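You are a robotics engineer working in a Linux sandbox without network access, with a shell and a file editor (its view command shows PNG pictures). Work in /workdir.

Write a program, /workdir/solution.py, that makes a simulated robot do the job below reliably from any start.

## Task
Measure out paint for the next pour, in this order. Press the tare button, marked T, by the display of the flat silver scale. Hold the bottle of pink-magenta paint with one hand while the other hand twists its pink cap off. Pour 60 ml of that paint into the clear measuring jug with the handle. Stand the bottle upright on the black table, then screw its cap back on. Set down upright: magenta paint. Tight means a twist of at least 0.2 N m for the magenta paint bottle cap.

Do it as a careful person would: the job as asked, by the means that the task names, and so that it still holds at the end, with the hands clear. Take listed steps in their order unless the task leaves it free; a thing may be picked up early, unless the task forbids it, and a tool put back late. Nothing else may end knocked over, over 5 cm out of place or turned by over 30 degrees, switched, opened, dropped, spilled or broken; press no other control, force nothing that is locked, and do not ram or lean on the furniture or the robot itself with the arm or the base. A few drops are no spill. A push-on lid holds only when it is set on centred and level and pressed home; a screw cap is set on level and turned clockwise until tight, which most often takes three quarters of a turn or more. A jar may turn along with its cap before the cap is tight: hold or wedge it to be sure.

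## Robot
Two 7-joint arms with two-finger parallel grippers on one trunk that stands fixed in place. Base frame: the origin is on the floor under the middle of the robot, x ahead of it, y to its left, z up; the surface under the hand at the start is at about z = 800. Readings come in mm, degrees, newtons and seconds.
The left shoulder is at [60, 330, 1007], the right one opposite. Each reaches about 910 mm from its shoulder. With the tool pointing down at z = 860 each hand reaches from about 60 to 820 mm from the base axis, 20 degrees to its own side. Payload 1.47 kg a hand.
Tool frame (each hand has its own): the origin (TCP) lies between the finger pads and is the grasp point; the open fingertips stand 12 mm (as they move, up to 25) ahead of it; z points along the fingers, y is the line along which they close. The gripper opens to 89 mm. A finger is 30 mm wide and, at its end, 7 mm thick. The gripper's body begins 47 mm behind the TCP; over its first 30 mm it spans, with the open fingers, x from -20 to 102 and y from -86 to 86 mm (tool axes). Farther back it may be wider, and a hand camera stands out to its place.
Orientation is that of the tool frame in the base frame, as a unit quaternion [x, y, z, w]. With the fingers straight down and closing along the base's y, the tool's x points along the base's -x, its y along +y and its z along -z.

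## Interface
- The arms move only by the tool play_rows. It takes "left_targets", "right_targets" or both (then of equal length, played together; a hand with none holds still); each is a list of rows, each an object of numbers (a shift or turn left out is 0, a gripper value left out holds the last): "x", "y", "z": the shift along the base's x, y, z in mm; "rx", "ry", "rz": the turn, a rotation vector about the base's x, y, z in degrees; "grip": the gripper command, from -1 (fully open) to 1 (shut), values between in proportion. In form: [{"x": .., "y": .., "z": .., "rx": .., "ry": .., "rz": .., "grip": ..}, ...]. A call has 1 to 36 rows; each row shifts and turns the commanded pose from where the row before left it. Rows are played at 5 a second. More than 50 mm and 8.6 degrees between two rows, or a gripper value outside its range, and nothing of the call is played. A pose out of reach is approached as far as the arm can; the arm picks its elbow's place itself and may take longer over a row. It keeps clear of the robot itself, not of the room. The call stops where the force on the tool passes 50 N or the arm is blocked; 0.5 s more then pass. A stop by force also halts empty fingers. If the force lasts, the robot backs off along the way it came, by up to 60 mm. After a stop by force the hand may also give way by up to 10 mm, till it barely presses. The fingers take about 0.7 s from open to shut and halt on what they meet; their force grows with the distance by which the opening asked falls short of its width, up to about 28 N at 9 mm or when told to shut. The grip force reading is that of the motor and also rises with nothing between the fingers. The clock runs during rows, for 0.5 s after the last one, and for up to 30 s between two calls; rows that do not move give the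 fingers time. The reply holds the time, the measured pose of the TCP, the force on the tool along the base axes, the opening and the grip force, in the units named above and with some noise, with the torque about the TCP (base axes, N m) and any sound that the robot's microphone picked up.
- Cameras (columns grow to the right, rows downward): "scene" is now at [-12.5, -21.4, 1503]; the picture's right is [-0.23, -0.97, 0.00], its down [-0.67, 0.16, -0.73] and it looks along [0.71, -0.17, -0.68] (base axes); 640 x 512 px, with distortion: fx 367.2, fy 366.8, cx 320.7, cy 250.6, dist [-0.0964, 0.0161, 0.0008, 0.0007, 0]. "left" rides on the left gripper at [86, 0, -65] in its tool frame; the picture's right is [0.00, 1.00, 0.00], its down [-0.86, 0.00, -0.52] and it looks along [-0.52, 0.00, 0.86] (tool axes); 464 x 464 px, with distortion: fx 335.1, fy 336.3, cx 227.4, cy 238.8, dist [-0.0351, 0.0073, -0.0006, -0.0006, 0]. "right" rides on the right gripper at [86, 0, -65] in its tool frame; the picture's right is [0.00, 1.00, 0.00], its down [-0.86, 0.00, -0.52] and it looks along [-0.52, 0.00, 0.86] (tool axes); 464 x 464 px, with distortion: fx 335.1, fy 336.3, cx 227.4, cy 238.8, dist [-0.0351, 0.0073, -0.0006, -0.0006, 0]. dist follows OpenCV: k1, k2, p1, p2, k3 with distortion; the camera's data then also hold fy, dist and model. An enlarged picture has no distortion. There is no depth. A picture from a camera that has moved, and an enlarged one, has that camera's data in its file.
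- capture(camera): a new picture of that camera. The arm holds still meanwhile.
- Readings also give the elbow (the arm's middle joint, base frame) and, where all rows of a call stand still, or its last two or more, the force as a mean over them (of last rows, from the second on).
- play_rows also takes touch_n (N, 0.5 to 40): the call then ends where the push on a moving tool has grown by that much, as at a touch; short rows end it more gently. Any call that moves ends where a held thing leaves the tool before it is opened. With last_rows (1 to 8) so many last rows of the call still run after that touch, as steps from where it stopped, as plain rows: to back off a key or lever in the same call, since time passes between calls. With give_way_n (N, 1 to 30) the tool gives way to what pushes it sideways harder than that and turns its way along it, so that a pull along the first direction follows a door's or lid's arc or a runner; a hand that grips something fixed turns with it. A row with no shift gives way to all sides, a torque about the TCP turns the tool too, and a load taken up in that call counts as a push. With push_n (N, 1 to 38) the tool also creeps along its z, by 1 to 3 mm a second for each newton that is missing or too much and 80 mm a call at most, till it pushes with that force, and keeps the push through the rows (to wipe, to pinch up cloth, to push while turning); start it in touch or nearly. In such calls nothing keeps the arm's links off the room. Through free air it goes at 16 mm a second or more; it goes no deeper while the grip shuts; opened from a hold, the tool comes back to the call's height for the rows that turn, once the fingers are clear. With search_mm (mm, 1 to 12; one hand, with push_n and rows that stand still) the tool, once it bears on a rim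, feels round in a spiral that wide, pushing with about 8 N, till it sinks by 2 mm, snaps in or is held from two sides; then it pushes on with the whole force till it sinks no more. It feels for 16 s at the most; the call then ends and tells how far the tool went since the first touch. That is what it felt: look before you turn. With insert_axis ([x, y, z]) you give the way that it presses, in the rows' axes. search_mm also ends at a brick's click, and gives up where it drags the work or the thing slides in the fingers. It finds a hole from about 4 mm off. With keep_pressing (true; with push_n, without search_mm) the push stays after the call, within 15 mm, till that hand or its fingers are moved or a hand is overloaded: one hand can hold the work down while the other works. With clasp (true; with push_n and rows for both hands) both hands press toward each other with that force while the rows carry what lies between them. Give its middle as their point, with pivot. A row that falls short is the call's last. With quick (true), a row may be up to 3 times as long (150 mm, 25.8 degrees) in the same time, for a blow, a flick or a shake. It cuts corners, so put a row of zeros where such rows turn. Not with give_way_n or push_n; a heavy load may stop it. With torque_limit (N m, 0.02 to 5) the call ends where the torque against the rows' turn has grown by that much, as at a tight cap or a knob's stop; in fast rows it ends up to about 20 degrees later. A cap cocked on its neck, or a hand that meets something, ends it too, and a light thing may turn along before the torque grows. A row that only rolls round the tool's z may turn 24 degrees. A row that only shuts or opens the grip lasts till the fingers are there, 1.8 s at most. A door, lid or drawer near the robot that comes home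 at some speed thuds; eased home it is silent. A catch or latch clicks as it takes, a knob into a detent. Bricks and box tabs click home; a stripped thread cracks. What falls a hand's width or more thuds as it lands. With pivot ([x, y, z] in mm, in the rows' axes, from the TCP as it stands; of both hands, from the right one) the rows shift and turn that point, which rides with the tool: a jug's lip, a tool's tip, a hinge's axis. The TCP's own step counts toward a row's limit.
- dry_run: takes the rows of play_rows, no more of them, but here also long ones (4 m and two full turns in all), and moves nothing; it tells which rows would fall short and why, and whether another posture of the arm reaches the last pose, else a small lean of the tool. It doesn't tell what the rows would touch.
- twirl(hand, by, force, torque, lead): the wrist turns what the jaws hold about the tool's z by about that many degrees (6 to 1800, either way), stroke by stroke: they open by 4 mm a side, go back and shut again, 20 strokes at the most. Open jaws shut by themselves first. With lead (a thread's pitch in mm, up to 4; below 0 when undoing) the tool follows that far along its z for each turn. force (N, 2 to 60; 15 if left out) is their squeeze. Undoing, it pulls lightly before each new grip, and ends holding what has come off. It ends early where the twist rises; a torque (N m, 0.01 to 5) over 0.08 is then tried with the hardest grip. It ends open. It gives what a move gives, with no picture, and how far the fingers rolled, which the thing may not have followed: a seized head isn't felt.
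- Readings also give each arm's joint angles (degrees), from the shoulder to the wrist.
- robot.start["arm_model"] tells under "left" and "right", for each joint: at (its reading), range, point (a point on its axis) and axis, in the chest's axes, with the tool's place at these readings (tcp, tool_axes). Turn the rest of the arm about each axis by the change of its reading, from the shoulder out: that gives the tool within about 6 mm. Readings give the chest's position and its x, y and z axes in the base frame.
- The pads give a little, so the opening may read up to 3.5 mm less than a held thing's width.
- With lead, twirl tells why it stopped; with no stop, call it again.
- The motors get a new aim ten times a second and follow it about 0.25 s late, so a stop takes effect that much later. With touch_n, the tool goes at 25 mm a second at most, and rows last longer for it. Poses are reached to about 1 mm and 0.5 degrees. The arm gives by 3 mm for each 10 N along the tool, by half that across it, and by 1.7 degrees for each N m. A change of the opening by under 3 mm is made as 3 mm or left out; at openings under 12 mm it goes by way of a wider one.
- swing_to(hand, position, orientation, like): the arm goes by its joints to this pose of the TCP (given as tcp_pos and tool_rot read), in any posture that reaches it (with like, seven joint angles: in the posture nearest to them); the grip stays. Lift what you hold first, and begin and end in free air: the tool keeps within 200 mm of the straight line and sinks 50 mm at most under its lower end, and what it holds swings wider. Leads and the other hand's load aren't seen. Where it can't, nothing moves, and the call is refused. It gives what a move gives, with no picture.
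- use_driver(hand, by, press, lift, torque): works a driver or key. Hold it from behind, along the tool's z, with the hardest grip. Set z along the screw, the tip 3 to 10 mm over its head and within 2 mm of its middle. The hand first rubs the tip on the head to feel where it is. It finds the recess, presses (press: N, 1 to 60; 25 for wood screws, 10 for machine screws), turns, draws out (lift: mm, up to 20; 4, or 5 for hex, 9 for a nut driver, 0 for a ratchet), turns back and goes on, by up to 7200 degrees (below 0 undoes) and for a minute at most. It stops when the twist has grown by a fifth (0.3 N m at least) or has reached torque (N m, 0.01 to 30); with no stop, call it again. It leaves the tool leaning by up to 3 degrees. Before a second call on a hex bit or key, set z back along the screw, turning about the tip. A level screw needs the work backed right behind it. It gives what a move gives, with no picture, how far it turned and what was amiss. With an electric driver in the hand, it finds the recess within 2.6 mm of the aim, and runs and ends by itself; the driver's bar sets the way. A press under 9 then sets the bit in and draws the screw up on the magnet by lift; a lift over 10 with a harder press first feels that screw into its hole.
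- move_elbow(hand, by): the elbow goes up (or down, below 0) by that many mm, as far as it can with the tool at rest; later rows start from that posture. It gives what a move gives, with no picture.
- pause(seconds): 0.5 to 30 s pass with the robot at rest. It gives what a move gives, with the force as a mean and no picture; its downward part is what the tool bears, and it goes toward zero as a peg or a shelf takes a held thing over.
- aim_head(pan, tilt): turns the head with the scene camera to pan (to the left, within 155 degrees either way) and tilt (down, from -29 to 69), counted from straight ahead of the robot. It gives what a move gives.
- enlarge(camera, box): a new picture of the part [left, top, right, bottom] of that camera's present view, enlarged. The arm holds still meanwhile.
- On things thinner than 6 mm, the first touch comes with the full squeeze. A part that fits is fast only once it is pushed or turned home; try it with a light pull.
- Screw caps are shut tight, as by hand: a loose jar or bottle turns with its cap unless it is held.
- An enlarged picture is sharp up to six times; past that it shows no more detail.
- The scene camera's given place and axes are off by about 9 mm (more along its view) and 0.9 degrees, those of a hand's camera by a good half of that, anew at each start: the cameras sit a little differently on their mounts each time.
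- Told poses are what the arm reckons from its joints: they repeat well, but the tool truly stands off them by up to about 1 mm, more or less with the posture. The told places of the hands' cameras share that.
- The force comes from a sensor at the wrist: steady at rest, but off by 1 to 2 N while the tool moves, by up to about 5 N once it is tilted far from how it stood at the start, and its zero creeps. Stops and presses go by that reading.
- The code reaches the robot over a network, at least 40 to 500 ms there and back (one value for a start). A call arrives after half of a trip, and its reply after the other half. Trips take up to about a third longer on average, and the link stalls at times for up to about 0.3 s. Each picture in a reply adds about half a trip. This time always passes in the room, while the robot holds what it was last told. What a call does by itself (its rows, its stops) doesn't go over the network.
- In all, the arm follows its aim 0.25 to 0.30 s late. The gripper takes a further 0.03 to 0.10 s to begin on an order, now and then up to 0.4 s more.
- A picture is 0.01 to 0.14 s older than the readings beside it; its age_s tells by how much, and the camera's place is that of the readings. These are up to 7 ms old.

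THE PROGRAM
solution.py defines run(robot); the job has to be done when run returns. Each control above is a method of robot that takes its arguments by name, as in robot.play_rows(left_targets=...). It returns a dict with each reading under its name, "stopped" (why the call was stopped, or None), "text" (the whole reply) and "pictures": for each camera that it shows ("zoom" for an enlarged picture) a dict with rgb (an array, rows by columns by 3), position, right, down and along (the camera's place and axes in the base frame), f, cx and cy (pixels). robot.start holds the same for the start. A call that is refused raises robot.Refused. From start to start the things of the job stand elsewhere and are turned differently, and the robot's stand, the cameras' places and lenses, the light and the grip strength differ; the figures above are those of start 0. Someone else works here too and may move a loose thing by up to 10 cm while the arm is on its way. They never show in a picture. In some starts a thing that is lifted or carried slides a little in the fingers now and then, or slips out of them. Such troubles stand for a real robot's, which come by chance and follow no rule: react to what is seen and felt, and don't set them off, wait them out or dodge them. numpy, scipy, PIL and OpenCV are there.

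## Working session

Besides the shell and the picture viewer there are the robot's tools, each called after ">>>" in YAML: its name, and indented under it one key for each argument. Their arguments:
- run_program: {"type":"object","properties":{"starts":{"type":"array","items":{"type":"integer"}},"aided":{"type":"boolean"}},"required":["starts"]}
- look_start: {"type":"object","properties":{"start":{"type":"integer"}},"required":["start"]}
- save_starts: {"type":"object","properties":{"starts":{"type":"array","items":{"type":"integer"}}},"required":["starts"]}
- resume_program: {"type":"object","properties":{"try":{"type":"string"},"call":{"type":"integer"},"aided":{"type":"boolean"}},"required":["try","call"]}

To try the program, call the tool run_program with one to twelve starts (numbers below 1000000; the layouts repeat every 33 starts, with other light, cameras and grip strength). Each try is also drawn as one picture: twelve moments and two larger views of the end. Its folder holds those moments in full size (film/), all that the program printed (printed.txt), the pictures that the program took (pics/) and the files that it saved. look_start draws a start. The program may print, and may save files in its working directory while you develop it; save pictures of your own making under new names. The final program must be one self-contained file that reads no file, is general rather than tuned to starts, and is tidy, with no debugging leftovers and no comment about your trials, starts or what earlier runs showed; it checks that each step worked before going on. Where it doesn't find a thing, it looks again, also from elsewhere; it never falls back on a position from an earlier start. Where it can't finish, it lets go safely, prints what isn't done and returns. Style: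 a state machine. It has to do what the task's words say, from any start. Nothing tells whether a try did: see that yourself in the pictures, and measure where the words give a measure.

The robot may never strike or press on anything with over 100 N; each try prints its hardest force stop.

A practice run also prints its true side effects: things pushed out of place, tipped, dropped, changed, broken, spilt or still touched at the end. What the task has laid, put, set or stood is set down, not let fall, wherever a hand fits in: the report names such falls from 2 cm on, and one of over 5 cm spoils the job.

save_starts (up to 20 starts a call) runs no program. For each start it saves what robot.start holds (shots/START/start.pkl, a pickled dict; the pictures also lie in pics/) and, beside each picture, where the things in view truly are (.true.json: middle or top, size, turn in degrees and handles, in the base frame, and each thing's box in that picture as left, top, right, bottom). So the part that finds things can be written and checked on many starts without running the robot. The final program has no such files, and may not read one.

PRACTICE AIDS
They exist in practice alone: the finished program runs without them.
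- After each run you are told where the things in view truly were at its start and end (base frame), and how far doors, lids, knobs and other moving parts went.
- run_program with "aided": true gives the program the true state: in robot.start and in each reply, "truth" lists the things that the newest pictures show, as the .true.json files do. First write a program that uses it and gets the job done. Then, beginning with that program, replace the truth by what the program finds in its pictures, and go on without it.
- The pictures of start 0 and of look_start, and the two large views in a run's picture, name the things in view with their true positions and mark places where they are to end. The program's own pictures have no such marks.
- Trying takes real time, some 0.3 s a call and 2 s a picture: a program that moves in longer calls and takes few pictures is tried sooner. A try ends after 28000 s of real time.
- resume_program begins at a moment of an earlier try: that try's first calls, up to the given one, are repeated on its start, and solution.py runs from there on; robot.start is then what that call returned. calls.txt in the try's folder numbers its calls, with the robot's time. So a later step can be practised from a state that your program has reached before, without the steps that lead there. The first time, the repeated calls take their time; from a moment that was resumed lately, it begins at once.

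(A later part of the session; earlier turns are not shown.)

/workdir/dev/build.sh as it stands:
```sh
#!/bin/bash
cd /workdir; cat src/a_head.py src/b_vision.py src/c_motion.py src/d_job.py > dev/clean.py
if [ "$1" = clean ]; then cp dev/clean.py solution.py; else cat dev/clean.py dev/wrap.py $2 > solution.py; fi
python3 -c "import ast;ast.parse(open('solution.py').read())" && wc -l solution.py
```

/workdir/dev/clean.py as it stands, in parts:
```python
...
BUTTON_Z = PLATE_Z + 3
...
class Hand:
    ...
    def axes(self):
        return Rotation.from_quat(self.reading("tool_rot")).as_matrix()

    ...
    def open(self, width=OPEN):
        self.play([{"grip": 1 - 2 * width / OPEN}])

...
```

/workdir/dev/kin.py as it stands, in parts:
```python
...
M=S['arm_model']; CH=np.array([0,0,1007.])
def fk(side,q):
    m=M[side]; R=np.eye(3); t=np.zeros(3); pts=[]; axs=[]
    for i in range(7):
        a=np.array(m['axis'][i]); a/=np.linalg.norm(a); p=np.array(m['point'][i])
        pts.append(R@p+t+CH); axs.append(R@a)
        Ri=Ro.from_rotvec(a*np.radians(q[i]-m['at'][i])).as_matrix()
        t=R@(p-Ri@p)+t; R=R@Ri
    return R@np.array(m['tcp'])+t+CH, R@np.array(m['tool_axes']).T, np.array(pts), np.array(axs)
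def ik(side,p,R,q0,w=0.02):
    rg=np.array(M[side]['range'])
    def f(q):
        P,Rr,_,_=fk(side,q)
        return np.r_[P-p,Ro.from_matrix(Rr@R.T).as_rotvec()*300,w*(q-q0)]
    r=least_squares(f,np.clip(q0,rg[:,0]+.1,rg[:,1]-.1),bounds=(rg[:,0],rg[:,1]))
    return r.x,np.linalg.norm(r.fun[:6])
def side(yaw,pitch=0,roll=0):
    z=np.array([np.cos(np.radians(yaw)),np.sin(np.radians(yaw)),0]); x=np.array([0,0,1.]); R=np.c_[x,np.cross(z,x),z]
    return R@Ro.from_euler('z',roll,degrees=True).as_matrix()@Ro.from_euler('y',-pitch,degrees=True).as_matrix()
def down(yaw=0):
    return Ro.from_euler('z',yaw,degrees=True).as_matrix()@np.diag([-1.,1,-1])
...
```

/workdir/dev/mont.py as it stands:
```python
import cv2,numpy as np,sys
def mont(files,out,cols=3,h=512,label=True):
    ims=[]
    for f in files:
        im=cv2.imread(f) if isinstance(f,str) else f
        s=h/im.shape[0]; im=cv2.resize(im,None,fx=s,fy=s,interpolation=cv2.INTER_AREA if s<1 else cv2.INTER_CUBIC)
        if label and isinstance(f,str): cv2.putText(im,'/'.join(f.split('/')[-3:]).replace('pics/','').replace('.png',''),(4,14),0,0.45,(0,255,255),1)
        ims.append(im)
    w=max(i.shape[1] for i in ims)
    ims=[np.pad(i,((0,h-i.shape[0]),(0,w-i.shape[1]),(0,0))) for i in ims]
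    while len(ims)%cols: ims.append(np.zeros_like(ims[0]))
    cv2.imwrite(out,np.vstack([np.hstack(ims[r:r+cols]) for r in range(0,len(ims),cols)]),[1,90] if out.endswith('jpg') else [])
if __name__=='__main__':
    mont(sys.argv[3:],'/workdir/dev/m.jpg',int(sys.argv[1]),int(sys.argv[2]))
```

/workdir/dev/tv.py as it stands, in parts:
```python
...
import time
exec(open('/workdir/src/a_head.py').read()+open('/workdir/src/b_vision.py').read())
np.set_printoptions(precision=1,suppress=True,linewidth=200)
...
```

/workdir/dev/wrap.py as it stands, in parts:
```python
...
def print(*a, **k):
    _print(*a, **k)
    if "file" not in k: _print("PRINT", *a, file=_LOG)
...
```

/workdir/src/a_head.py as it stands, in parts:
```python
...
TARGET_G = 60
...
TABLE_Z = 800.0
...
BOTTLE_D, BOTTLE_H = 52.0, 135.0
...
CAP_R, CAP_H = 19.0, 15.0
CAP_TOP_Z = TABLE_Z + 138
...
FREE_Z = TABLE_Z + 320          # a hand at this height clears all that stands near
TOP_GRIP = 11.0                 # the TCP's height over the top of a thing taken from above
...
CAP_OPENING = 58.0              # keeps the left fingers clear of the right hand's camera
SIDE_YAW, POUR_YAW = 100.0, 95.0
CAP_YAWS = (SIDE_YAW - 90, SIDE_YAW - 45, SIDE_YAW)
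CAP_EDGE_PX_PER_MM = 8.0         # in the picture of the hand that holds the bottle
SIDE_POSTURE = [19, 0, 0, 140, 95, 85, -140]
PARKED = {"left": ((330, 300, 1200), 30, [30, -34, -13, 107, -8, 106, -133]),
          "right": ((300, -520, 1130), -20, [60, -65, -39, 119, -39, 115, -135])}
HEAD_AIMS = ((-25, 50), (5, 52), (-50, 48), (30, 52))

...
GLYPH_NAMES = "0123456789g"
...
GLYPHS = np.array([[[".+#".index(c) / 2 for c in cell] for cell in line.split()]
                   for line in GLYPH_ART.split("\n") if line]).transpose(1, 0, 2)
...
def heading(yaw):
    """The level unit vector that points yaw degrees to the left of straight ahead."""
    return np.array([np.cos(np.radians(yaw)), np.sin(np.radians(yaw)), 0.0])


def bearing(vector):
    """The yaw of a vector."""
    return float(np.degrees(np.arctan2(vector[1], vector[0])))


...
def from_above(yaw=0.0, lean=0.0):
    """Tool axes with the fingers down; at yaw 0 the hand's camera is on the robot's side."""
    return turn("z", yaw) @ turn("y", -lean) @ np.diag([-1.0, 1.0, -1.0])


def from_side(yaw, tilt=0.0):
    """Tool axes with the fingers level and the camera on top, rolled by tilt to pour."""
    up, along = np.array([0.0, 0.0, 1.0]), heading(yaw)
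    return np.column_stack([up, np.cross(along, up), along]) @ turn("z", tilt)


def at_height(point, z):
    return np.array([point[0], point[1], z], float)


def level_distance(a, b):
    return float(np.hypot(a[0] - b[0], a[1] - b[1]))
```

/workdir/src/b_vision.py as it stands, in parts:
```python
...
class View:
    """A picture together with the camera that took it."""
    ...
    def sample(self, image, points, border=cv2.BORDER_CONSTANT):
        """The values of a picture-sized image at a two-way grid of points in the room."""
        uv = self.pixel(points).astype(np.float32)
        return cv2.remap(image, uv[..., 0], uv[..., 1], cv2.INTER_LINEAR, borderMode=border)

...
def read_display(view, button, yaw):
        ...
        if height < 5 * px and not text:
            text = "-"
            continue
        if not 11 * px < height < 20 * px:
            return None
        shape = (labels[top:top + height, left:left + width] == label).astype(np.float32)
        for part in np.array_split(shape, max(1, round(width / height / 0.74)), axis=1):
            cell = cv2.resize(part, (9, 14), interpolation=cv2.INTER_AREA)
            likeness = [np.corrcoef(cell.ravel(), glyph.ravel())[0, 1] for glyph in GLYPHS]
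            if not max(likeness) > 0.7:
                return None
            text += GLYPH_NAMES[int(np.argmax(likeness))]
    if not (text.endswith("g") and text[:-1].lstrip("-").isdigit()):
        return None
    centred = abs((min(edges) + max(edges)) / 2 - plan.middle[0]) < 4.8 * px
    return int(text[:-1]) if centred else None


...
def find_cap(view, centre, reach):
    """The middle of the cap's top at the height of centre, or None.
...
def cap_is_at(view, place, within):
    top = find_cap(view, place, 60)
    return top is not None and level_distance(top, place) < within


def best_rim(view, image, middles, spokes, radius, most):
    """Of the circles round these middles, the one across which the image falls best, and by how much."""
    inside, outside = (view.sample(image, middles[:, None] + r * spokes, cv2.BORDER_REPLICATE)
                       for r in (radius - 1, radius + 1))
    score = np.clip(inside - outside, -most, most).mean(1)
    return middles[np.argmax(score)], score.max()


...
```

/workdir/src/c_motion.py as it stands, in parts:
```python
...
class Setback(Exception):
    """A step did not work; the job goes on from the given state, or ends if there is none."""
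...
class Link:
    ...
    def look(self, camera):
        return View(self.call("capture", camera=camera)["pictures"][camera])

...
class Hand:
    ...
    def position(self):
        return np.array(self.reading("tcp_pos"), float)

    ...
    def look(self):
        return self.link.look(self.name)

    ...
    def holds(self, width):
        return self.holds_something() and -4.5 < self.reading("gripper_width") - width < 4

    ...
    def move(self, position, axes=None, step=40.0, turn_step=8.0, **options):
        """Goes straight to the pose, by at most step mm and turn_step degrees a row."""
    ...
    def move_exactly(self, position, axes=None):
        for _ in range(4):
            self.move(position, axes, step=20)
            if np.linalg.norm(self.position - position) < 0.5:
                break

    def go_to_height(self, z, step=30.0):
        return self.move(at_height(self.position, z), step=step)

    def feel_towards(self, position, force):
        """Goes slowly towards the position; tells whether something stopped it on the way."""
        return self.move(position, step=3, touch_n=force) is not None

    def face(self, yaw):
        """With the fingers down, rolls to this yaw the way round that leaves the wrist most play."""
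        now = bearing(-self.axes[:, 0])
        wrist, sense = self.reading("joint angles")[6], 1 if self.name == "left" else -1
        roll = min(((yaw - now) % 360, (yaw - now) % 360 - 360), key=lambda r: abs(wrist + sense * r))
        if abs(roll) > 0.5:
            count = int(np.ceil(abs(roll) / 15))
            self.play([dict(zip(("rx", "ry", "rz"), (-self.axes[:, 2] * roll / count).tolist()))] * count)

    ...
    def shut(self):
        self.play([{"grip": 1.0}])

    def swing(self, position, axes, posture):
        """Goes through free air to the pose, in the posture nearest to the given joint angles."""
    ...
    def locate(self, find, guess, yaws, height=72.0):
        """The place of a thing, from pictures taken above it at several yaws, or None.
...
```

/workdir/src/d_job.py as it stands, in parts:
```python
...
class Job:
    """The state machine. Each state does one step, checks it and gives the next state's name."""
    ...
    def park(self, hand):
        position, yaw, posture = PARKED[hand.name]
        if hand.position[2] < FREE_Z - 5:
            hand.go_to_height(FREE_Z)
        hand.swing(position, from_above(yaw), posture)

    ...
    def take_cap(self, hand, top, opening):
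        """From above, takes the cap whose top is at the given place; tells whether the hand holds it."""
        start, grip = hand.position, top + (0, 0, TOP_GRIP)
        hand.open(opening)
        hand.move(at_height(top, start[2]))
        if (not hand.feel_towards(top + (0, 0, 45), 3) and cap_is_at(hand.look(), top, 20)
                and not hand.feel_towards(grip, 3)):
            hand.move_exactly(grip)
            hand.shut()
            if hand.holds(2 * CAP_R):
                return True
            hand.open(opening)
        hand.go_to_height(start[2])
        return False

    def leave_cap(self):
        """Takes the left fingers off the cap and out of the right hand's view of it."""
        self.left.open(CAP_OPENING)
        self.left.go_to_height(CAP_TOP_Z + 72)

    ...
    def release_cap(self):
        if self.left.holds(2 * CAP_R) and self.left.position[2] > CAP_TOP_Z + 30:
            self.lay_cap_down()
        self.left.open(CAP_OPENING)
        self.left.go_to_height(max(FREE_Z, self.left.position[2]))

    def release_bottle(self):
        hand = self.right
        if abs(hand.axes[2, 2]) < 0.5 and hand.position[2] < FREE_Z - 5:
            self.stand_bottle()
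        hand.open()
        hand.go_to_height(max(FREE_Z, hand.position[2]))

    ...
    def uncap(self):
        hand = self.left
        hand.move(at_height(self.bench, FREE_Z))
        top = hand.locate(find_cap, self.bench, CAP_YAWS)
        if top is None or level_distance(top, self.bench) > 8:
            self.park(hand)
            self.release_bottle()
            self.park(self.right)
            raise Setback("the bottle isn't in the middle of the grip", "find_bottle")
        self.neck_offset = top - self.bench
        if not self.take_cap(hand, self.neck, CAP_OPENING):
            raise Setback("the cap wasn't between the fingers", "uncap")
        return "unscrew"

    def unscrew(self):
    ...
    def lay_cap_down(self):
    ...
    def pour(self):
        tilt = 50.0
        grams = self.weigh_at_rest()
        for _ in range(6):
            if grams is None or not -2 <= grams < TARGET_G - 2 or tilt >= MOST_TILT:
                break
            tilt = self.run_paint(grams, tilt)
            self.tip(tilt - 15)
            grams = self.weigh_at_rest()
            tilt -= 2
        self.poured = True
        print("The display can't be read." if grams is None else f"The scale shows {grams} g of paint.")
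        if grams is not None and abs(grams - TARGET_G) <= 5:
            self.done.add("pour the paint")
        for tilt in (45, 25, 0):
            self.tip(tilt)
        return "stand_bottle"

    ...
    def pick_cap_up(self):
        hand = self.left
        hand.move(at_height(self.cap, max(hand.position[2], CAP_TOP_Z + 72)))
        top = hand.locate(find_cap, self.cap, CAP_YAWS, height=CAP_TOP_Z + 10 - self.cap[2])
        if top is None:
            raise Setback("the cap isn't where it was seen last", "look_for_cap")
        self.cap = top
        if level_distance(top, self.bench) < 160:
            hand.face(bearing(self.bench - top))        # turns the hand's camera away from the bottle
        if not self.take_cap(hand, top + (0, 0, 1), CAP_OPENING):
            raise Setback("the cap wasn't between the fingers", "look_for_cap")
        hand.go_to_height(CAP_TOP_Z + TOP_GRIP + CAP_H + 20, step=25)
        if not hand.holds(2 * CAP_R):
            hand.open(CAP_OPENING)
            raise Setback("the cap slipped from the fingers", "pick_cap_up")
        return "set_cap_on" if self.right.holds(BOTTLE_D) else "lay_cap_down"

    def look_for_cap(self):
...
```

```bash
cd /workdir; for s in 1 2 4 20; do echo == $s; grep -o "\[cap [^]]*\] tilt [0-9]*" runs/026_start$s/log.txt | awk '{z=$4; gsub(/\]/,"",z); if (z+0<830) print}' | uniq | head -4; done; cat dev/kin.py | head -40; python3 dev/mont.py 2 500 runs/026_start15/pics/{419,426}_left.png runs/026_start15/film/{10,11}*.png
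```

```text
== 1
[cap [365.0, 305.0, 807.0] tilt 180
[cap [364.0, 305.0, 808.0] tilt 180
[cap [341.0, 220.0, 808.0] tilt 180
[cap [341.0, 220.0, 807.0] tilt 180
== 2
[cap [390.0, 171.0, 809.0] tilt 1
[cap [390.0, 171.0, 807.0] tilt 0
[cap [388.0, 171.0, 808.0] tilt 0
== 4
[cap [337.0, 224.0, 808.0] tilt 1
[cap [337.0, 224.0, 807.0] tilt 0
[cap [337.0, 224.0, 808.0] tilt 0
[cap [359.0, 146.0, 807.0] tilt 180
== 20
[cap [339.0, 224.0, 808.0] tilt 0
[cap [339.0, 224.0, 807.0] tilt 0
[cap [340.0, 224.0, 808.0] tilt 0
[cap [343.0, 226.0, 807.0] tilt 0
import pickle,numpy as np
from scipy.spatial.transform import Rotation as Ro
from scipy.optimize import least_squares
S=pickle.load(open('/workdir/shots/0/start.pkl','rb'))
M=S['arm_model']; CH=np.array([0,0,1007.])
def fk(side,q):
    m=M[side]; R=np.eye(3); t=np.zeros(3); pts=[]; axs=[]
    for i in range(7):
        a=np.array(m['axis'][i]); a/=np.linalg.norm(a); p=np.array(m['point'][i])
        pts.append(R@p+t+CH); axs.append(R@a)
        Ri=Ro.from_rotvec(a*np.radians(q[i]-m['at'][i])).as_matrix()
        t=R@(p-Ri@p)+t; R=R@Ri
    return R@np.array(m['tcp'])+t+CH, R@np.array(m['tool_axes']).T, np.array(pts), np.array(axs)
def ik(side,p,R,q0,w=0.02):
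    rg=np.array(M[side]['range'])
    def f(q):
        P,Rr,_,_=fk(side,q)
        return np.r_[P-p,Ro.from_matrix(Rr@R.T).as_rotvec()*300,w*(q-q0)]
    r=least_squares(f,np.clip(q0,rg[:,0]+.1,rg[:,1]-.1),bounds=(rg[:,0],rg[:,1]))
    return r.x,np.linalg.norm(r.fun[:6])
def side(yaw,pitch=0,roll=0):
    z=np.array([np.cos(np.radians(yaw)),np.sin(np.radians(yaw)),0]); x=np.array([0,0,1.]); R=np.c_[x,np.cross(z,x),z]
    return R@Ro.from_euler('z',roll,degrees=True).as_matrix()@Ro.from_euler('y',-pitch,degrees=True).as_matrix()
def down(yaw=0):
    return Ro.from_euler('z',yaw,degrees=True).as_matrix()@np.diag([-1.,1,-1])
if __name__=='__main__':
    np.set_printoptions(precision=0,suppress=True,linewidth=160)
    print(fk('right',[74.1,-36.9,-26.9,99.5,-17.3,113.3,-134.9])[0])
    rng=np.random.default_rng(0); rg=np.array(M['right']['range'])
    for p,yaw in [((380,30,860),90),((400,0,860),70)]:
        print(p,yaw); sols=[]
        for k in range(60):
            q,e=ik('right',np.array(p,float),side(yaw),rng.uniform(rg[:,0],rg[:,1]),0.002)
            if e<0.5:
                _,_,pts,_=fk('right',q)
                if pts[3][2]>1000 and pts[4][2]>870: sols.append((q,pts))
        for q,pts in sorted(sols,key=lambda s:s[1][3][1]): print(q,'elbow',pts[3],'wrist',pts[4],'margin',np.minimum(q-rg[:,0],rg[:,1]-q).min().round())
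```

View /workdir/dev/m.jpg

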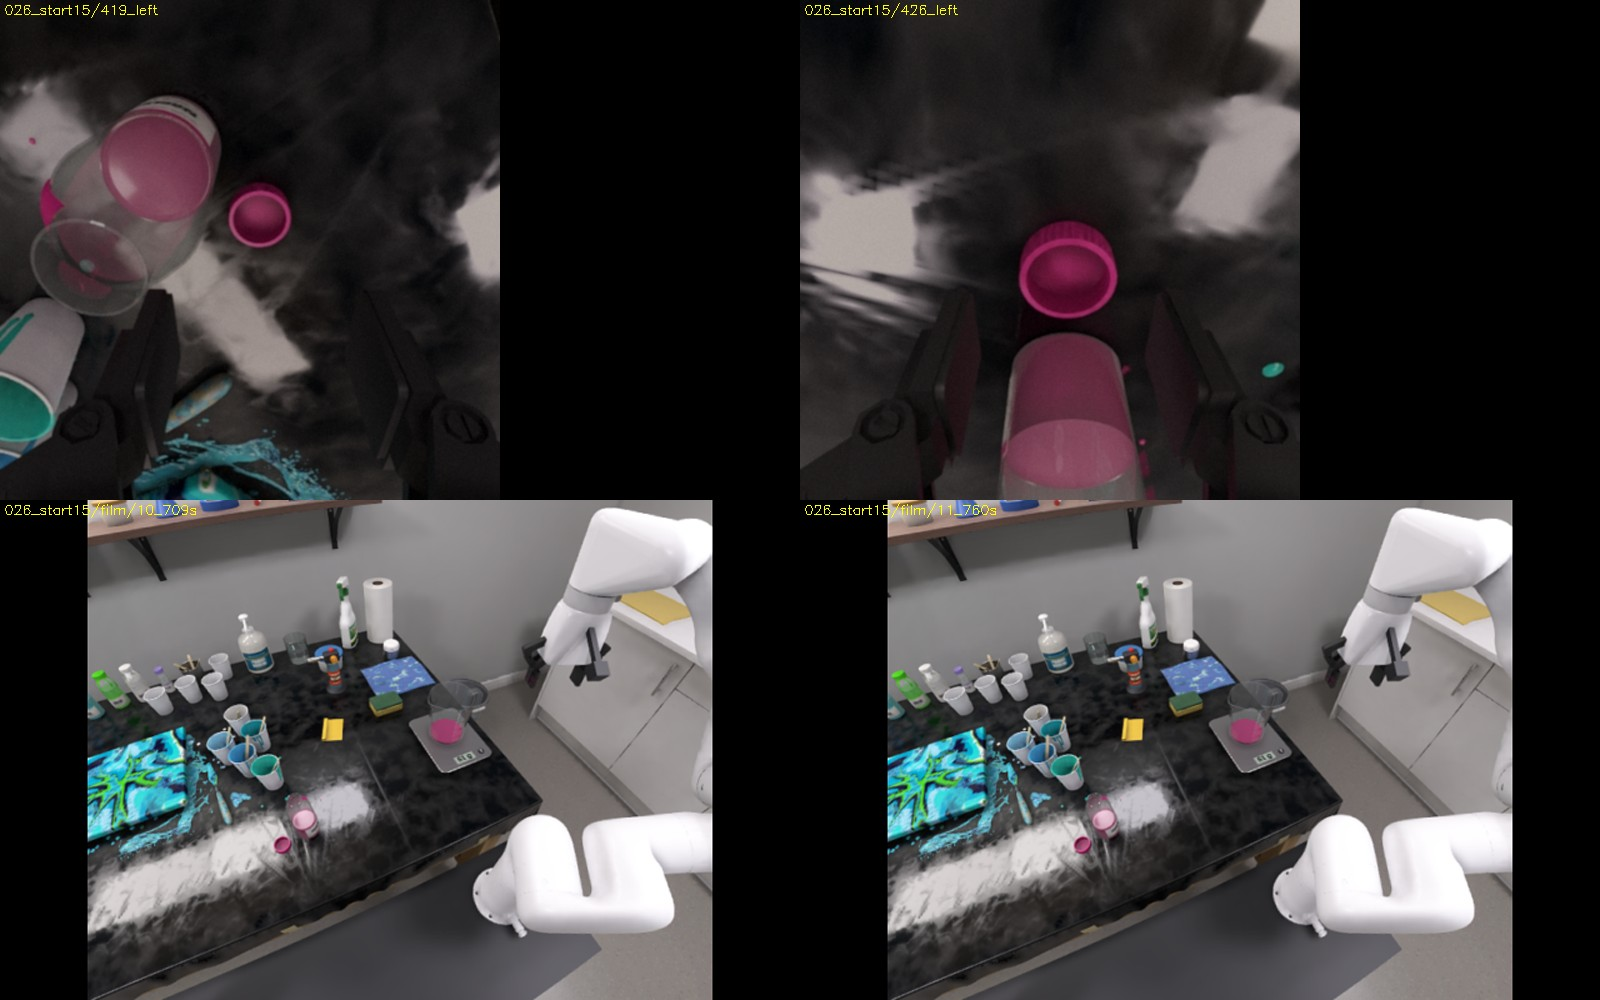

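```bash
cd /workdir/dev; cat > k3.py <<'E'
from kin import *
np.set_printoptions(precision=0,suppress=True,linewidth=160)
h=lambda a:np.array([np.cos(np.radians(a)),np.sin(np.radians(a)),0])
print(M['left']['range'],M['right']['range'])
def show(s,p,R,q0,tag):
    rg=np.array(M[s]['range']); q,e=ik(s,np.array(p,float),R,np.array(q0,float),0.05); _,_,pts,_=fk(s,q)
    print(tag,s,np.array(p),q,'err %.1f'%e,'elbow',pts[3],'wrist',pts[5],'margin',np.minimum(q-rg[:,0],rg[:,1]-q).min().round())
SP=[19,0,0,140,95,85,-140]
for Mx in [(400,120,1120),(430,100,1120),(400,60,1120)]:
  for yaw in (90,100):
    m=np.array(Mx,float)
    show('right',m-18*h(yaw),side(yaw),SP,f'yaw{yaw}')
    for roll in (-90,90):
        for q7 in (-140,-50,40,130):
            q0=[19,0,0,140,95,85,q7]
            rg=np.array(M['left']['range']); q,e=ik('left',m+18*h(yaw),side(yaw-180,0,roll),np.array(q0,float),0.05)
            if e<1 and abs(q[6]-q7)<60: show('left',m+18*h(yaw),side(yaw-180,0,roll),q0,f'   roll{roll}')
for yaw in (0,45,90,100):
    show('right',(342,225,826),down(yaw),[19,0,0,100,0,80,-140+(yaw)],f'down{yaw}')
    show('right',(400,120,1120),down(yaw),[19,0,0,100,0,80,-140+(yaw)],f'down{yaw}')
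E
python3 k3.py; grep "fetch_bottle" ../runs/025_start40/log.txt | grep " R " | cut -c1-170 | tail -5
```

```text
[[-175.0, 175.0], [-116.0, 118.0], [-175.0, 175.0], [-3.0, 181.0], [-175.0, 175.0], [-95.0, 178.0], [-175.0, 175.0]] [[-175.0, 175.0], [-116.0, 118.0], [-175.0, 175.0], [-3.0, 181.0], [-175.0, 175.0], [-95.0, 178.0], [-175.0, 175.0]]
yaw90 right [ 400.  102. 1120.] [  25.   -8.    8.  133.  111.   64. -130.] err 0.0 elbow [  68. -318. 1304.] wrist [ 342. -145. 1169.] margin 45.0
   roll-90 left [ 400.  138. 1120.] [  5. -18. -14. 144.  81.  94. -36.] err 0.0 elbow [  17.  347. 1301.] wrist [ 338.  385. 1164.] margin 37.0
   roll90 left [ 400.  138. 1120.] [  82.  -82.  -69.  151.   18.   35. -175.] err 0.2 elbow [  69.  621. 1067.] wrist [ 324.  385. 1114.] margin 0.0
   roll90 left [ 400.  138. 1120.] [  5. -18. -14. 144.  81.  94. 144.] err 0.0 elbow [  17.  347. 1301.] wrist [ 338.  385. 1164.] margin 31.0
yaw100 right [ 403.  102. 1120.] [  24.   -1.    5.  126.  101.   75. -127.] err 0.0 elbow [ 102. -307. 1301.] wrist [ 386. -151. 1166.] margin 48.0
   roll-90 left [ 397.  138. 1120.] [  4. -29. -12. 152.  88.  84. -34.] err 0.0 elbow [ -35.  347. 1289.] wrist [ 292.  370. 1162.] margin 29.0
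   roll90 left [ 397.  138. 1120.] [  77.  -83.  -64.  159.   22.   22. -175.] err 0.2 elbow [  40.  621. 1068.] wrist [ 279.  368. 1114.] margin 0.0
   roll90 left [ 397.  138. 1120.] [  4. -29. -12. 152.  88.  84. 146.] err 0.0 elbow [ -35.  347. 1289.] wrist [ 292.  370. 1162.] margin 29.0
yaw90 right [ 430.   82. 1120.] [  23.   -5.    5.  130.  107.   68. -129.] err 0.0 elbow [  84. -315. 1303.] wrist [ 371. -165. 1168.] margin 46.0
   roll-90 left [ 430.  118. 1120.] [  7. -13. -12. 139.  85.  92. -36.] err 0.0 elbow [  47.  343. 1304.] wrist [ 369.  365. 1165.] margin 42.0
   roll90 left [ 430.  118. 1120.] [  91.  -81.  -71.  146.   16.   32. -175.] err 0.2 elbow [ 113.  616. 1071.] wrist [ 354.  365. 1114.] margin 0.0
   roll90 left [ 430.  118. 1120.] [  7. -13. -12. 139.  85.  92. 144.] err 0.0 elbow [  47.  343. 1304.] wrist [ 369.  365. 1165.] margin 31.0
yaw100 right [ 433.   82. 1120.] [  22.    2.    2.  123.   98.   78. -126.] err 0.0 elbow [ 119. -304. 1298.] wrist [ 415. -172. 1165.] margin 49.0
   roll-90 left [ 427.  118. 1120.] [  7. -22. -10. 147.  92.  81. -36.] err 0.0 elbow [  -2.  347. 1298.] wrist [ 323.  350. 1164.] margin 34.0
   roll90 left [ 427.  118. 1120.] [  86.  -81.  -67.  154.   20.   17. -175.] err 0.2 elbow [  90.  619. 1073.] wrist [ 309.  348. 1114.] margin 0.0
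   roll90 left [ 427.  118. 1120.] [  7. -22. -10. 147.  92.  81. 144.] err 0.0 elbow [  -2.  347. 1298.] wrist [ 323.  350. 1164.] margin 31.0
yaw90 right [ 400.   42. 1120.] [  21.  -13.    3.  139.  105.   71. -128.] err 0.0 elbow [  43. -333. 1304.] wrist [ 340. -205. 1167.] margin 42.0
   roll-90 left [ 400.   78. 1120.] [ 10. -19.  -8. 145.  89.  86. -36.] err 0.0 elbow [  15.  346. 1301.] wrist [ 338.  325. 1164.] margin 36.0
   roll90 left [ 400.   78. 1120.] [  94.  -81.  -69.  152.   18.   23. -175.] err 0.2 elbow [ 127.  613. 1072.] wrist [ 324.  325. 1114.] margin 0.0
   roll90 left [ 400.   78. 1120.] [ 10. -19.  -8. 145.  89.  86. 144.] err 0.0 elbow [  16.  346. 1301.] wrist [ 338.  325. 1164.] margin 31.0
yaw100 right [ 403.   42. 1120.] [  19.   -6.    1.  132.   96.   82. -126.] err 0.0 elbow [  82. -322. 1304.] wrist [ 386. -211. 1165.] margin 49.0
   roll-90 left [ 397.   78. 1120.] [ 11. -29.  -5. 152.  97.  75. -35.] err 0.0 elbow [ -32.  352. 1289.] wrist [ 293.  310. 1164.] margin 29.0
   roll90 left [ 397.   78. 1120.] [  91.  -81.  -64.  159.   23.    7. -175.] err 0.3 elbow [ 114.  615. 1074.] wrist [ 280.  308. 1114.] margin 0.0
   roll90 left [ 397.   78. 1120.] [ 11. -29.  -5. 152.  97.  75. 145.] err 0.0 elbow [ -32.  352. 1289.] wrist [ 293.  310. 1163.] margin 29.0
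down0 right [342 225 826] [  56.   38.    9.   87.   -7.   55. -113.] err 0.0 elbow [ 178. -141. 1205.] wrist [ 313.  155. 1073.] margin 62.0
down0 right [ 400  120 1120] [  45.   21.   12.   65.   -4.   95. -125.] err 0.1 elbow [ 161. -215. 1262.] wrist [ 357.   57. 1367.] margin 50.0
down45 right [342 225 826] [  45.   40.   24.   87.  -18.   57. -151.] err 0.0 elbow [ 206. -155. 1199.] wrist [ 321.  152. 1073.] margin 24.0
down45 right [ 400  120 1120] [  38.   22.   22.   65.   -8.   95. -168.] err 0.1 elbow [ 170. -221. 1261.] wrist [ 359.   56. 1367.] margin 7.0
down90 right [342 225 826] [ 80.  40. -23.  87.  17.  57. 143.] err 0.1 elbow [ 118. -110. 1199.] wrist [ 296.  164. 1073.] margin 32.0
down90 right [ 400  120 1120] [ 59.  21.  -9.  65.   3.  95. 141.] err 0.1 elbow [ 145. -203. 1262.] wrist [ 352.   61. 1367.] margin 34.0
down100 right [342 225 826] [ 78.  40. -19.  87.  14.  56. 135.] err 0.1 elbow [ 125. -114. 1201.] wrist [ 298.  163. 1073.] margin 40.0
down100 right [ 400  120 1120] [ 57.  21.  -6.  65.   2.  95. 132.] err 0.1 elbow [ 147. -205. 1262.] wrist [ 353.   60. 1367.] margin 43.0
52 t=80.8 fetch_bottle play_rows R p=[417.5, 22.8, 964.6] w=37.6 g=27.6 F=[0.1, -0.4, -2.1] q=[155, -23, -101, 109, -24, 68, -128] el=[195, -336, 1272] [tle [418.0, 24.0,
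53 t=81.8 fetch_bottle>move_exactly play_rows R p=[417.0, 24.6, 965.0] w=37.6 g=27.7 F=[0.0, -0.2, -2.1] q=[156, -23, -102, 109, -25, 68, -127] el=[196, -335, 1272] [tle 
54 t=84.1 fetch_bottle>feel_towards play_rows R p=[417.0, 25.4, 949.2] w=37.6 g=27.9 F=[0.0, -0.1, -0.9] q=[157, -25, -103, 110, -26, 66, -126] el=[202, -335, 1268] STOP 
55 t=85.4 fetch_bottle>open play_rows R p=[416.8, 24.3, 949.3] w=88.7 g=0.2 F=[0.0, -0.1, -0.3] q=[156, -24, -102, 110, -26, 66, -126] el=[201, -336, 1269] [tle [417.0, 2
56 t=86.7 fetch_bottle>go_to_height play_rows R p=[416.8, 24.4, 1009.9] w=88.7 g=0.0 F=[0.1, -0.3, 0.0] q=[153, -22, -98, 103, -22, 75, -129] el=[185, -334, 1277] [tle [4
```

```bash
cd /workdir; cp -r src src_bak5; python3 - <<'E'
import re
def sub(f,a,b):
    s=open(f).read(); assert s.count(a)==1,(f,a,s.count(a)); open(f,'w').write(s.replace(a,b))
A,B,D='src/a_head.py','src/b_vision.py','src/d_job.py'
sub(A,'CAP_EDGE_PX_PER_MM = 8.0         #','CAP_EDGE_PX_PER_MM = 8.0        #')
sub(A,'''SIDE_POSTURE = [19, 0, 0, 140, 95, 85, -140]
''','''SIDE_POSTURE = [19, 0, 0, 140, 95, 85, -140]
GIVING_POSTURE = [6, -25, -11, 150, 90, 82, -35]
ACROSS_POSTURE = [45, 21, 12, 65, -4, 95, -125]
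''')
sub(B,'''            likeness = [np.corrcoef(cell.ravel(), glyph.ravel())[0, 1] for glyph in GLYPHS]
            if not max(likeness) > 0.7:
                return None
            text += GLYPH_NAMES[int(np.argmax(likeness))]
''','''            fits = [np.corrcoef(cell.ravel(), glyph.ravel())[0, 1] for glyph in GLYPHS]
            if not max(fits) > 0.7:
                return None
            text += GLYPH_NAMES[int(np.argmax(fits))]
''')
sub(B,'''def best_rim(''','''def cap_is_upside_down(view, place):
    """Whether the cap near this place shows its shaded inside within a bright rim."""
    top = find_cap(view, place, 60)
    if top is None:
        return False
    spokes = np.array([heading(a) for a in range(0, 360, 10)])
    rim, inside = (view.sample(view.rgb[..., 0], top + spokes[:, None] * np.linspace(*radii, 9)[:, None])
                   for radii in ((CAP_R - 4, CAP_R), (CAP_R - 9, CAP_R - 5)))
    return bool(np.median(inside.min(1) / (rim.max(1) + 1)) < 0.8)


def best_rim(''')
E
cat dev/tv.py; cat dev/util.py; cat > dev/t13.py <<'E'
import sys,re,glob,json,cv2,numpy as np
sys.path.insert(0,'/workdir/dev')
exec(open('/workdir/src/a_head.py').read()+open('/workdir/src/b_vision.py').read())
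def load(f):
    d=json.load(open(f.replace('.png','.json'))); d['rgb']=cv2.imread(f)[...,::-1]; return d
out=[]
for run in sorted(glob.glob('/workdir/runs/02[56]_*')+glob.glob('/workdir/runs/019_*')):
    vals=[]
    for f in sorted(glob.glob(run+'/pics/*_left.png'))[5:]:
        try: v=View(load(f))
        except Exception as e: print(f,e); break
        if not 990<v.origin[2]<1030: continue
        p=v.origin+v.axes[2]*(815-v.origin[2])/v.axes[2][2]
        top=find_cap(v,p,80)
        if top is None: continue
        spokes = np.array([heading(a) for a in range(0, 360, 10)])
        rim, inside = (v.sample(v.rgb[..., 0], top + spokes[:, None] * np.linspace(*radii, 9)[:, None]) for radii in ((CAP_R - 4, CAP_R), (CAP_R - 9, CAP_R - 5)))
        vals.append(np.median(inside.min(1) / (rim.max(1) + 1)))
    print(run[-11:],np.round(vals,2))
E
python3 dev/t13.py
```

```text
import sys; sys.path.insert(0,'/workdir/dev')
from util import load,glob,json,bgr
import time
exec(open('/workdir/src/a_head.py').read()+open('/workdir/src/b_vision.py').read())
np.set_printoptions(precision=1,suppress=True,linewidth=200)
def V(f): return View(load(f))
import sys; sys.path.insert(0,'/workdir/dev')
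from lib import *; from mont import mont
import glob,json
def load(f):
    d=json.load(open(f[:-4]+'.json')); d={k:(np.array(v) if isinstance(v,list) else v) for k,v in d.items()}
    d['rgb']=cv2.cvtColor(cv2.imread(f),cv2.COLOR_BGR2RGB); return d
def ortho(pic,c,w,h,res):
    u=(np.arange(int(w*res))-w*res/2+.5)/res; v=(np.arange(int(h*res))-h*res/2+.5)/res
    U,V=np.meshgrid(u,v); P=np.stack([c[0]-V,c[1]-U,np.full_like(U,c[2])],-1)
    m=project(pic,P).astype(np.float32)
    return cv2.remap(pic['rgb'],m[...,0],m[...,1],cv2.INTER_LINEAR)
def bgr(a): return np.ascontiguousarray(a[...,::-1])
019_start13 [0.99 0.99 0.99]
019_start15 [0.99 0.98 0.98]
019_start16 [0.98 0.98 0.98]
019_start17 [0.99 0.99 0.99]
019_start18 [0.99 0.99 0.99]
019_start19 [0.98 0.98 0.98]
019_start20 [0.98 0.98 0.98]
019_start21 [0.98 0.99 0.98]
019_start23 [0.99 0.99 0.99]
019_start24 [0.99 0.99 0.99]
019_start25 [0.99 0.99 0.99]
019_start27 [0.99 0.99 0.99]
025_start28 [0.99 0.99 0.99]
025_start31 [0.99 0.99 0.99]
025_start34 [0.99 0.99 0.99]
025_start35 [0.99 0.99 0.99]
025_start36 [0.99 0.99 0.99]
025_start37 [0.99 0.99 0.99]
025_start38 [0.98 0.98 0.97]
025_start39 [0.99 0.99 0.99]
025_start40 [0.98 0.98 0.98]
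025_start41 [0.99 0.99 0.99]
/026_start1 [0.52 0.58 0.59 0.56 0.76 0.55 0.77 0.57 0.56 0.56 0.56 0.57 0.58 0.56
 0.55 0.58 0.58 0.55 0.57 0.56 0.54 0.6  0.56 0.56]
026_start13 [0.99 0.99 0.99 0.99]
026_start15 [0.47 0.5  0.48 0.51 0.51 0.5  0.48 0.51 0.49 0.49 0.52 0.48 0.5  0.53
 0.49 0.64 0.52 0.49 0.5  0.53 0.49 0.55 0.51 0.49 0.49 0.52 0.51 0.54]
026_start16 [0.99 0.99 0.98]
026_start19 [0.97 0.97 0.97]
/026_start2 [0.99 0.99 0.99]
026_start20 [0.98 0.98 0.98 0.98 0.99 0.98]
/026_start4 [0.99 0.99 0.99 0.47 0.55 0.54 0.49 0.55 0.57 0.49 0.51 0.5  0.54 0.53
 0.51 0.52 0.51 0.5  0.5  0.52 0.54 0.51]
```

```bash
cd /workdir; python3 - <<'E'
def sub(f,a,b):
    s=open(f).read(); assert s.count(a)==1,(f,a,s.count(a)); open(f,'w').write(s.replace(a,b))
A,B,D='src/a_head.py','src/b_vision.py','src/d_job.py'
sub(B,'(rim.max(1) + 1)) < 0.8)','(rim.max(1) + 1)) < 0.87)')
sub(D,'grams < TARGET_G - 2 or','grams < TARGET_G - 3 or')
sub(D,'''        start, grip = hand.position, top + (0, 0, TOP_GRIP)
''','''        start, grip = hand.position, top - TOP_GRIP * hand.axes[:, 2]
''')
sub(D,'''        hand.move(at_height(top, start[2]))
        if (not hand.feel_towards(top + (0, 0, 45), 3) and cap_is_at(hand.look(), top, 20)
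''','''        hand.move(at_height(grip, start[2]))
        if (not hand.feel_towards(grip + (0, 0, 34), 3) and cap_is_at(hand.look(), top, 20)
''')
sub(D,'''    def leave_cap(self):
''','''    def put_cap_down(self, hand):
        """Sets the cap on the table to the left of the bottle."""
        self.cap = at_height(self.bench + (-30, 200, 0), TABLE_Z + CAP_H)
        for goal in (at_height(self.cap, hand.position[2]), self.cap + (0, 0, TOP_GRIP + 25)):
            if hand.holds(2 * CAP_R):
                hand.move(goal, step=25)
        if hand.holds(2 * CAP_R):
            hand.feel_towards(self.cap, 3)
        else:
            print("put cap down: the cap slipped from the fingers")
        hand.open(CAP_OPENING)
        hand.go_to_height(FREE_Z)

    def leave_cap(self):
''')
sub(D,'''        hand = self.left
        self.cap = at_height(self.bench + (-30, 200, 0), TABLE_Z + CAP_H)
        for goal in (at_height(self.cap, hand.position[2]), self.cap + (0, 0, TOP_GRIP + 25)):
            if hand.holds(2 * CAP_R):
                hand.move(goal, step=25)
        if hand.holds(2 * CAP_R):
            hand.feel_towards(self.cap, 3)
        else:
            print("lay cap down: the cap slipped from the fingers")
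        hand.open(CAP_OPENING)
        hand.go_to_height(FREE_Z)
        if not self.right.holds(BOTTLE_D):
''','''        self.put_cap_down(self.left)
        if not self.right.holds(BOTTLE_D):
''')
sub(D,'''        if self.left.holds(2 * CAP_R) and self.left.position[2] > CAP_TOP_Z + 30:
            self.lay_cap_down()
''','''        for hand in (self.right, self.left):
            if hand.holds(2 * CAP_R) and hand.position[2] > CAP_TOP_Z + 30:
                hand.point_down()
                self.put_cap_down(hand)
                self.park(hand)
''')
sub(D,'''        hand.move(at_height(self.cap, max(hand.position[2], CAP_TOP_Z + 72)))
        top = hand.locate(find_cap, self.cap, CAP_YAWS, height=CAP_TOP_Z + 10 - self.cap[2])
        if top is None:
            raise Setback("the cap isn't where it was seen last", "look_for_cap")
        self.cap = top
        if level_distance(top, self.bench) < 160:
            hand.face(bearing(self.bench - top))        # turns the hand's camera away from the bottle
        if not self.take_cap(hand, top + (0, 0, 1), CAP_OPENING):
            raise Setback("the cap wasn't between the fingers", "look_for_cap")
        hand.go_to_height(CAP_TOP_Z + TOP_GRIP + CAP_H + 20, step=25)
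        if not hand.holds(2 * CAP_R):
            hand.open(CAP_OPENING)
            raise Setback("the cap slipped from the fingers", "pick_cap_up")
        return "set_cap_on" if self.right.holds(BOTTLE_D) else "lay_cap_down"
''','''        hand.point_down()
        hand.move(at_height(self.cap, max(hand.position[2], CAP_TOP_Z + 72)))
        top = hand.locate(find_cap, self.cap, CAP_YAWS, height=CAP_TOP_Z + 30 - self.cap[2])
        if top is None:
            raise Setback("the cap isn't where it was seen last", "look_for_cap")
        self.cap = top
        upside_down = cap_is_upside_down(hand.look(), top)
        cramped = level_distance(top, self.bench) < 100
        if level_distance(top, self.bench) < 160:
            yaw = bearing(self.bench - top)             # turns the hand's camera away from the bottle
            hand.face(yaw)
            hand.move(hand.position, from_above(yaw, lean=25 * cramped))
        if not self.take_cap(hand, top + (0, 0, 4 if cramped else 1), CAP_OPENING):
            raise Setback("the cap wasn't between the fingers", "look_for_cap")
        hand.go_to_height(CAP_TOP_Z + TOP_GRIP + CAP_H + 20, step=25)
        if not hand.holds(2 * CAP_R):
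            hand.open(CAP_OPENING)
            raise Setback("the cap slipped from the fingers", "pick_cap_up")
        if upside_down and not cramped:
            return "turn_cap_over"
        return "set_cap_on" if self.right.holds(BOTTLE_D) and not cramped else "lay_cap_down"

    def turn_cap_over(self):
        """The right hand takes the cap by its other end and sets it down the right way up."""
        giver, taker = self.left, self.right
        middle = at_height(self.bench + (30, 100, 0), FREE_Z)
        reach = (TOP_GRIP + 1 + CAP_H / 2) * heading(SIDE_YAW)
        self.release_bottle()
        giver.go_to_height(FREE_Z)
        giver.swing(middle + reach, from_side(SIDE_YAW - 180, -90), GIVING_POSTURE)
        giver.move_exactly(middle + reach)
        taker.swing(middle - 4 * reach, from_side(SIDE_YAW), SIDE_POSTURE)
        if giver.holds(2 * CAP_R) and not taker.feel_towards(middle - reach, 4):
            taker.move_exactly(middle - reach)
            taker.shut()
        if taker.holds(2 * CAP_R):
            giver.open(CAP_OPENING)
        else:
            taker.open()
        giver.move(middle + 5 * reach, step=15)
        if taker.holds(2 * CAP_R):
            self.park(giver)
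            taker.swing(middle, from_above(), ACROSS_POSTURE)
            self.put_cap_down(taker)
            taker.open()
        self.park(taker)
        if giver.holds(2 * CAP_R):
            giver.point_down()
            raise Setback("the right hand didn't get hold of the cap", "lay_cap_down")
        return "regrip_bottle"
''')
sub('src/c_motion.py','''    def face(self, yaw):
''','''    def point_down(self):
        """Turns the fingers straight down by the shortest way."""
        swivel, _ = Rotation.align_vectors([(0, 0, -1)], [self.axes[:, 2]])
        if np.degrees(swivel.magnitude()) > 3:
            self.move(self.position, swivel.as_matrix() @ self.axes)

    def face(self, yaw):
''')
E
python3 -c "
import scipy; print(scipy.__version__)
from scipy.spatial.transform import Rotation as R
print(R.align_vectors([(0,0,-1)],[(0,1,0)])[0].as_rotvec(), R.align_vectors([(0,0,-1)],[(0,0.001,-1)])[0].as_rotvec())"; grep -n "pick_cap_up" runs/026_start1/log.txt | head -2 | cut -c1-120;  grep -n "look_for_cap" runs/026_start15/log.txt | head -2 | cut -c1-120; grep -n "regrip" runs/026_start1/log.txt | cut -c1-120
```

```text
1.16.1
[-1.57079633  0.          0.        ] [-0.001  0.     0.   ]
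416:257 t=323.3 pick_cap_up>_inj play_rows L p=[338.1, 224.6, 1119.3] w=58.0 g=0.1 F=[0.1, -0.3, -0.2] q=[12, -34, 6, 12
417:258 t=325.1 pick_cap_up>locate>_inj play_rows L p=[339.3, 223.9, 948.3] w=58.0 g=0.1 F=[0.1, 0.1, -0.2] q=[12, -34, 
510:355 t=600.8 look_for_cap>park>go_to_height play_rows L p=[364.4, 24.2, 1120.4] w=57.5 g=0.1 F=[-0.3, -0.3, -0.7] q=[
511:356 t=604.8 look_for_cap>park>swing swing_to L p=[329.8, 299.7, 1199.8] w=57.5 g=0.1 F=[-0.4, 0.0, -0.6] q=[31, -34,
406:249 t=311.8 regrip_bottle>feel_towards>_inj play_rows R p=[379.3, -36.6, 858.0] w=88.8 g=0.0 F=[-1.7, -0.5, 0.1] q=[
407:250 t=312.7 regrip_bottle>move_exactly>_inj play_rows R p=[379.2, -36.6, 858.1] w=88.8 g=0.0 F=[-2.0, -0.3, -0.1] q=
408:251 t=312.7 regrip_bottle capture [tle [370.0, 23.0, 867.0] tilt 0] [cap [365.0, 305.0, 807.0] tilt 180]
410:252 t=314.0 regrip_bottle>move_exactly>_inj play_rows R p=[381.2, -37.5, 858.1] w=88.8 g=0.0 F=[-1.8, -0.5, 0.1] q=[
411:253 t=314.0 regrip_bottle capture [tle [370.0, 23.0, 867.0] tilt 0] [cap [365.0, 305.0, 807.0] tilt 180]
413:254 t=319.1 regrip_bottle>close_on_bottle>feel_towards play_rows R p=[371.3, 20.0, 857.7] w=88.8 g=0.1 F=[-1.9, -0.6
414:255 t=320.1 regrip_bottle>close_on_bottle>move_exactly play_rows R p=[370.6, 21.1, 857.9] w=88.8 g=0.1 F=[-1.5, -0.6
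415:256 t=322.0 regrip_bottle>close_on_bottle>shut play_rows R p=[370.6, 21.0, 857.9] w=52.4 g=28.0 F=[-1.5, -0.8, 0.1] 
605:403 t=579.4 regrip_bottle>come_behind_bottle>go_to_height play_rows R p=[300.6, -520.0, 1120.0] w=88.8 g=0.0 F=[0.3,
606:404 t=582.9 regrip_bottle>come_behind_bottle>swing swing_to R p=[381.9, -37.9, 1119.8] w=88.8 g=0.0 F=[-2.0, -0.7, 0
607:405 t=584.6 regrip_bottle>come_behind_bottle>_inj play_rows R p=[380.7, -38.4, 992.5] w=88.8 g=0.1 F=[-2.0, -0.5, 0.
608:406 t=592.5 regrip_bottle>feel_towards>_inj play_rows R p=[380.4, -38.2, 885.1] w=88.8 g=0.1 F=[-1.8, -0.8, 0.5] q=[
609:407 t=595.1 regrip_bottle>feel_towards>_inj play_rows R p=[380.6, -38.5, 858.4] w=88.8 g=0.1 F=[-1.9, -0.8, 0.6] q=[
610:408 t=596.0 regrip_bottle>move_exactly>_inj play_rows R p=[381.0, -37.5, 858.1] w=88.8 g=0.1 F=[-1.8, -1.0, 0.4] q=[
611:409 t=596.0 regrip_bottle capture [tle [370.0, 24.0, 867.0] tilt 0] [cap [341.0, 219.0, 807.0] tilt 180]
613:410 t=601.3 regrip_bottle>close_on_bottle>feel_towards play_rows R p=[370.8, 21.0, 857.7] w=88.8 g=0.0 F=[-1.9, -0.9
614:411 t=602.2 regrip_bottle>close_on_bottle>move_exactly play_rows R p=[370.9, 21.7, 858.3] w=88.8 g=0.1 F=[-1.7, -0.7
615:412 t=604.1 regrip_bottle>close_on_bottle>shut play_rows R p=[371.4, 22.1, 858.4] w=52.4 g=27.8 F=[-1.2, -0.6, 1.3] 
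```

```bash
cd /workdir; for r in 026_start1 026_start15; do echo $r; grep -n "find_foot\|LOCATE\|cap_lower_edge" runs/$r/log.txt | head -16; done; cat dev/x2.py; cat dev/x1.py
```

```text
026_start1
27:   LOCATE -> [ 394.5 -485.8  821. ]
64:   LOCATE -> [305.3  21.3 938. ]
96:      find_foot -> [368.7  17.4 801. ]
101:      cap_lower_edge -> 164
113:   LOCATE -> [368.1  25.6 938. ]
133:      cap_lower_edge -> 372
409:      find_foot -> [370.7  16.9 801. ]
412:      find_foot -> [370.7  16.4 801. ]
430:   LOCATE -> [362.8 306.9 815. ]
451:      cap_lower_edge -> 65
460:      cap_lower_edge -> 464
472:   LOCATE -> [338.1 221.6 815. ]
493:      cap_lower_edge -> 67
502:      cap_lower_edge -> 464
544:   LOCATE -> [339.5 222.9 815. ]
567:   LOCATE -> None
026_start15
27:   LOCATE -> [ 396.4 -486.2  821. ]
64:   LOCATE -> [ 345.4 -112.6  938. ]
110:   LOCATE -> [350.1 -55.1 938. ]
142:      find_foot -> [362.6  19.3 801. ]
147:      cap_lower_edge -> 203
159:   LOCATE -> [370.9  23.9 938. ]
179:      cap_lower_edge -> 416
382:      find_foot -> [363.9  18.8 801. ]
400:   LOCATE -> [326.2 248.  815. ]
421:      cap_lower_edge -> 151
430:      cap_lower_edge -> 420
442:   LOCATE -> [340.4 221.6 815. ]
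463:      cap_lower_edge -> 150
472:      cap_lower_edge -> 421
484:   LOCATE -> [340.1 221.9 815. ]
503:      cap_lower_edge -> 156
def run(robot):
    j=Job(robot); h=j.left
    def rep(tag):
        r=j.link.call("capture",camera="right")
        print(tag,j.link.readings['t'],h.position,h.reading('gripper_width'),h.reading('ft_force'),[(t['centre'],t['tilt']) for t in r['truth'] if 'magenta' in t['name']])
    rep('start')
    p=h.position
    h.move(at_height(p,949),step=1.5,touch_n=4); rep('touch')
    r=j.link.call("play_rows",left_targets=[{}]*3,push_n=8,search_mm=5); print(r['text']); rep('search')
    r=j.link.call("twirl",hand="left",by=1080,lead=3,force=40,torque=0.4); print(r['stopped'],r.get('fingers rolled')); rep('twirl')
def run(robot):
    j=Job(robot); h=j.right
    h.look()
    def rep():
        t=[t for t in j.link.readings['truth'] if t['name']=='magenta paint bottle']
        if t: print(j.link.readings['t'],h.position,(np.array(t[0]['centre'])-h.position)@h.axes,t[0]['tilt'],h.reading('gripper_width'),h.reading('grasp_force'))
    rep()
    for z in (870,900,940,990,1040):
        h.go_to_height(z,step=20); rep()
    h.look()
    for y in (-50,-130,-210,-290,-370,-445):
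        h.move((372,y,1040),from_side(95),step=25); rep(); h.look()
    for k in range(6):
        j.link.call('pause',seconds=2); rep()
    for t in (15,30,45):
        h.move((372,-445,1060),from_side(95,t),step=25); rep(); h.look()
    j.link.look('scene')
```

```bash
cd /workdir; cat > dev/x5.py <<'E'

def run(robot):
    j = Job(robot)
    one = j.left.position[2] > 1100
    button = np.array([394.5, -485.8, 821] if one else [396.4, -486.2, 821]); b0 = button + (-26, 510, CAP_TOP_Z - BUTTON_Z)
    j.foot_offset = np.array([368.7, 17.4, 801] if one else [362.6, 19.3, 801]) - b0
    j.neck_offset = np.array([368.1, 25.6, 938] if one else [370.9, 23.9, 938]) - b0
    j.bench = np.array([370.7, 16.4, 801] if one else [363.9, 18.8, 801]) - j.foot_offset
    j.cap_edge = 164 if one else 203
    j.cap = at_height(b0 + (-30, 200, 0), 815); j.poured = True; j.done = set(Job.STEPS[:4])
    j.prepare = lambda: "pick_cap_up" if one else "look_for_cap"
    try: j.run()
    except _Budget: print("BUDGET")
E
dev/build.sh dev dev/x5.py
```

```text
1205 solution.py
```

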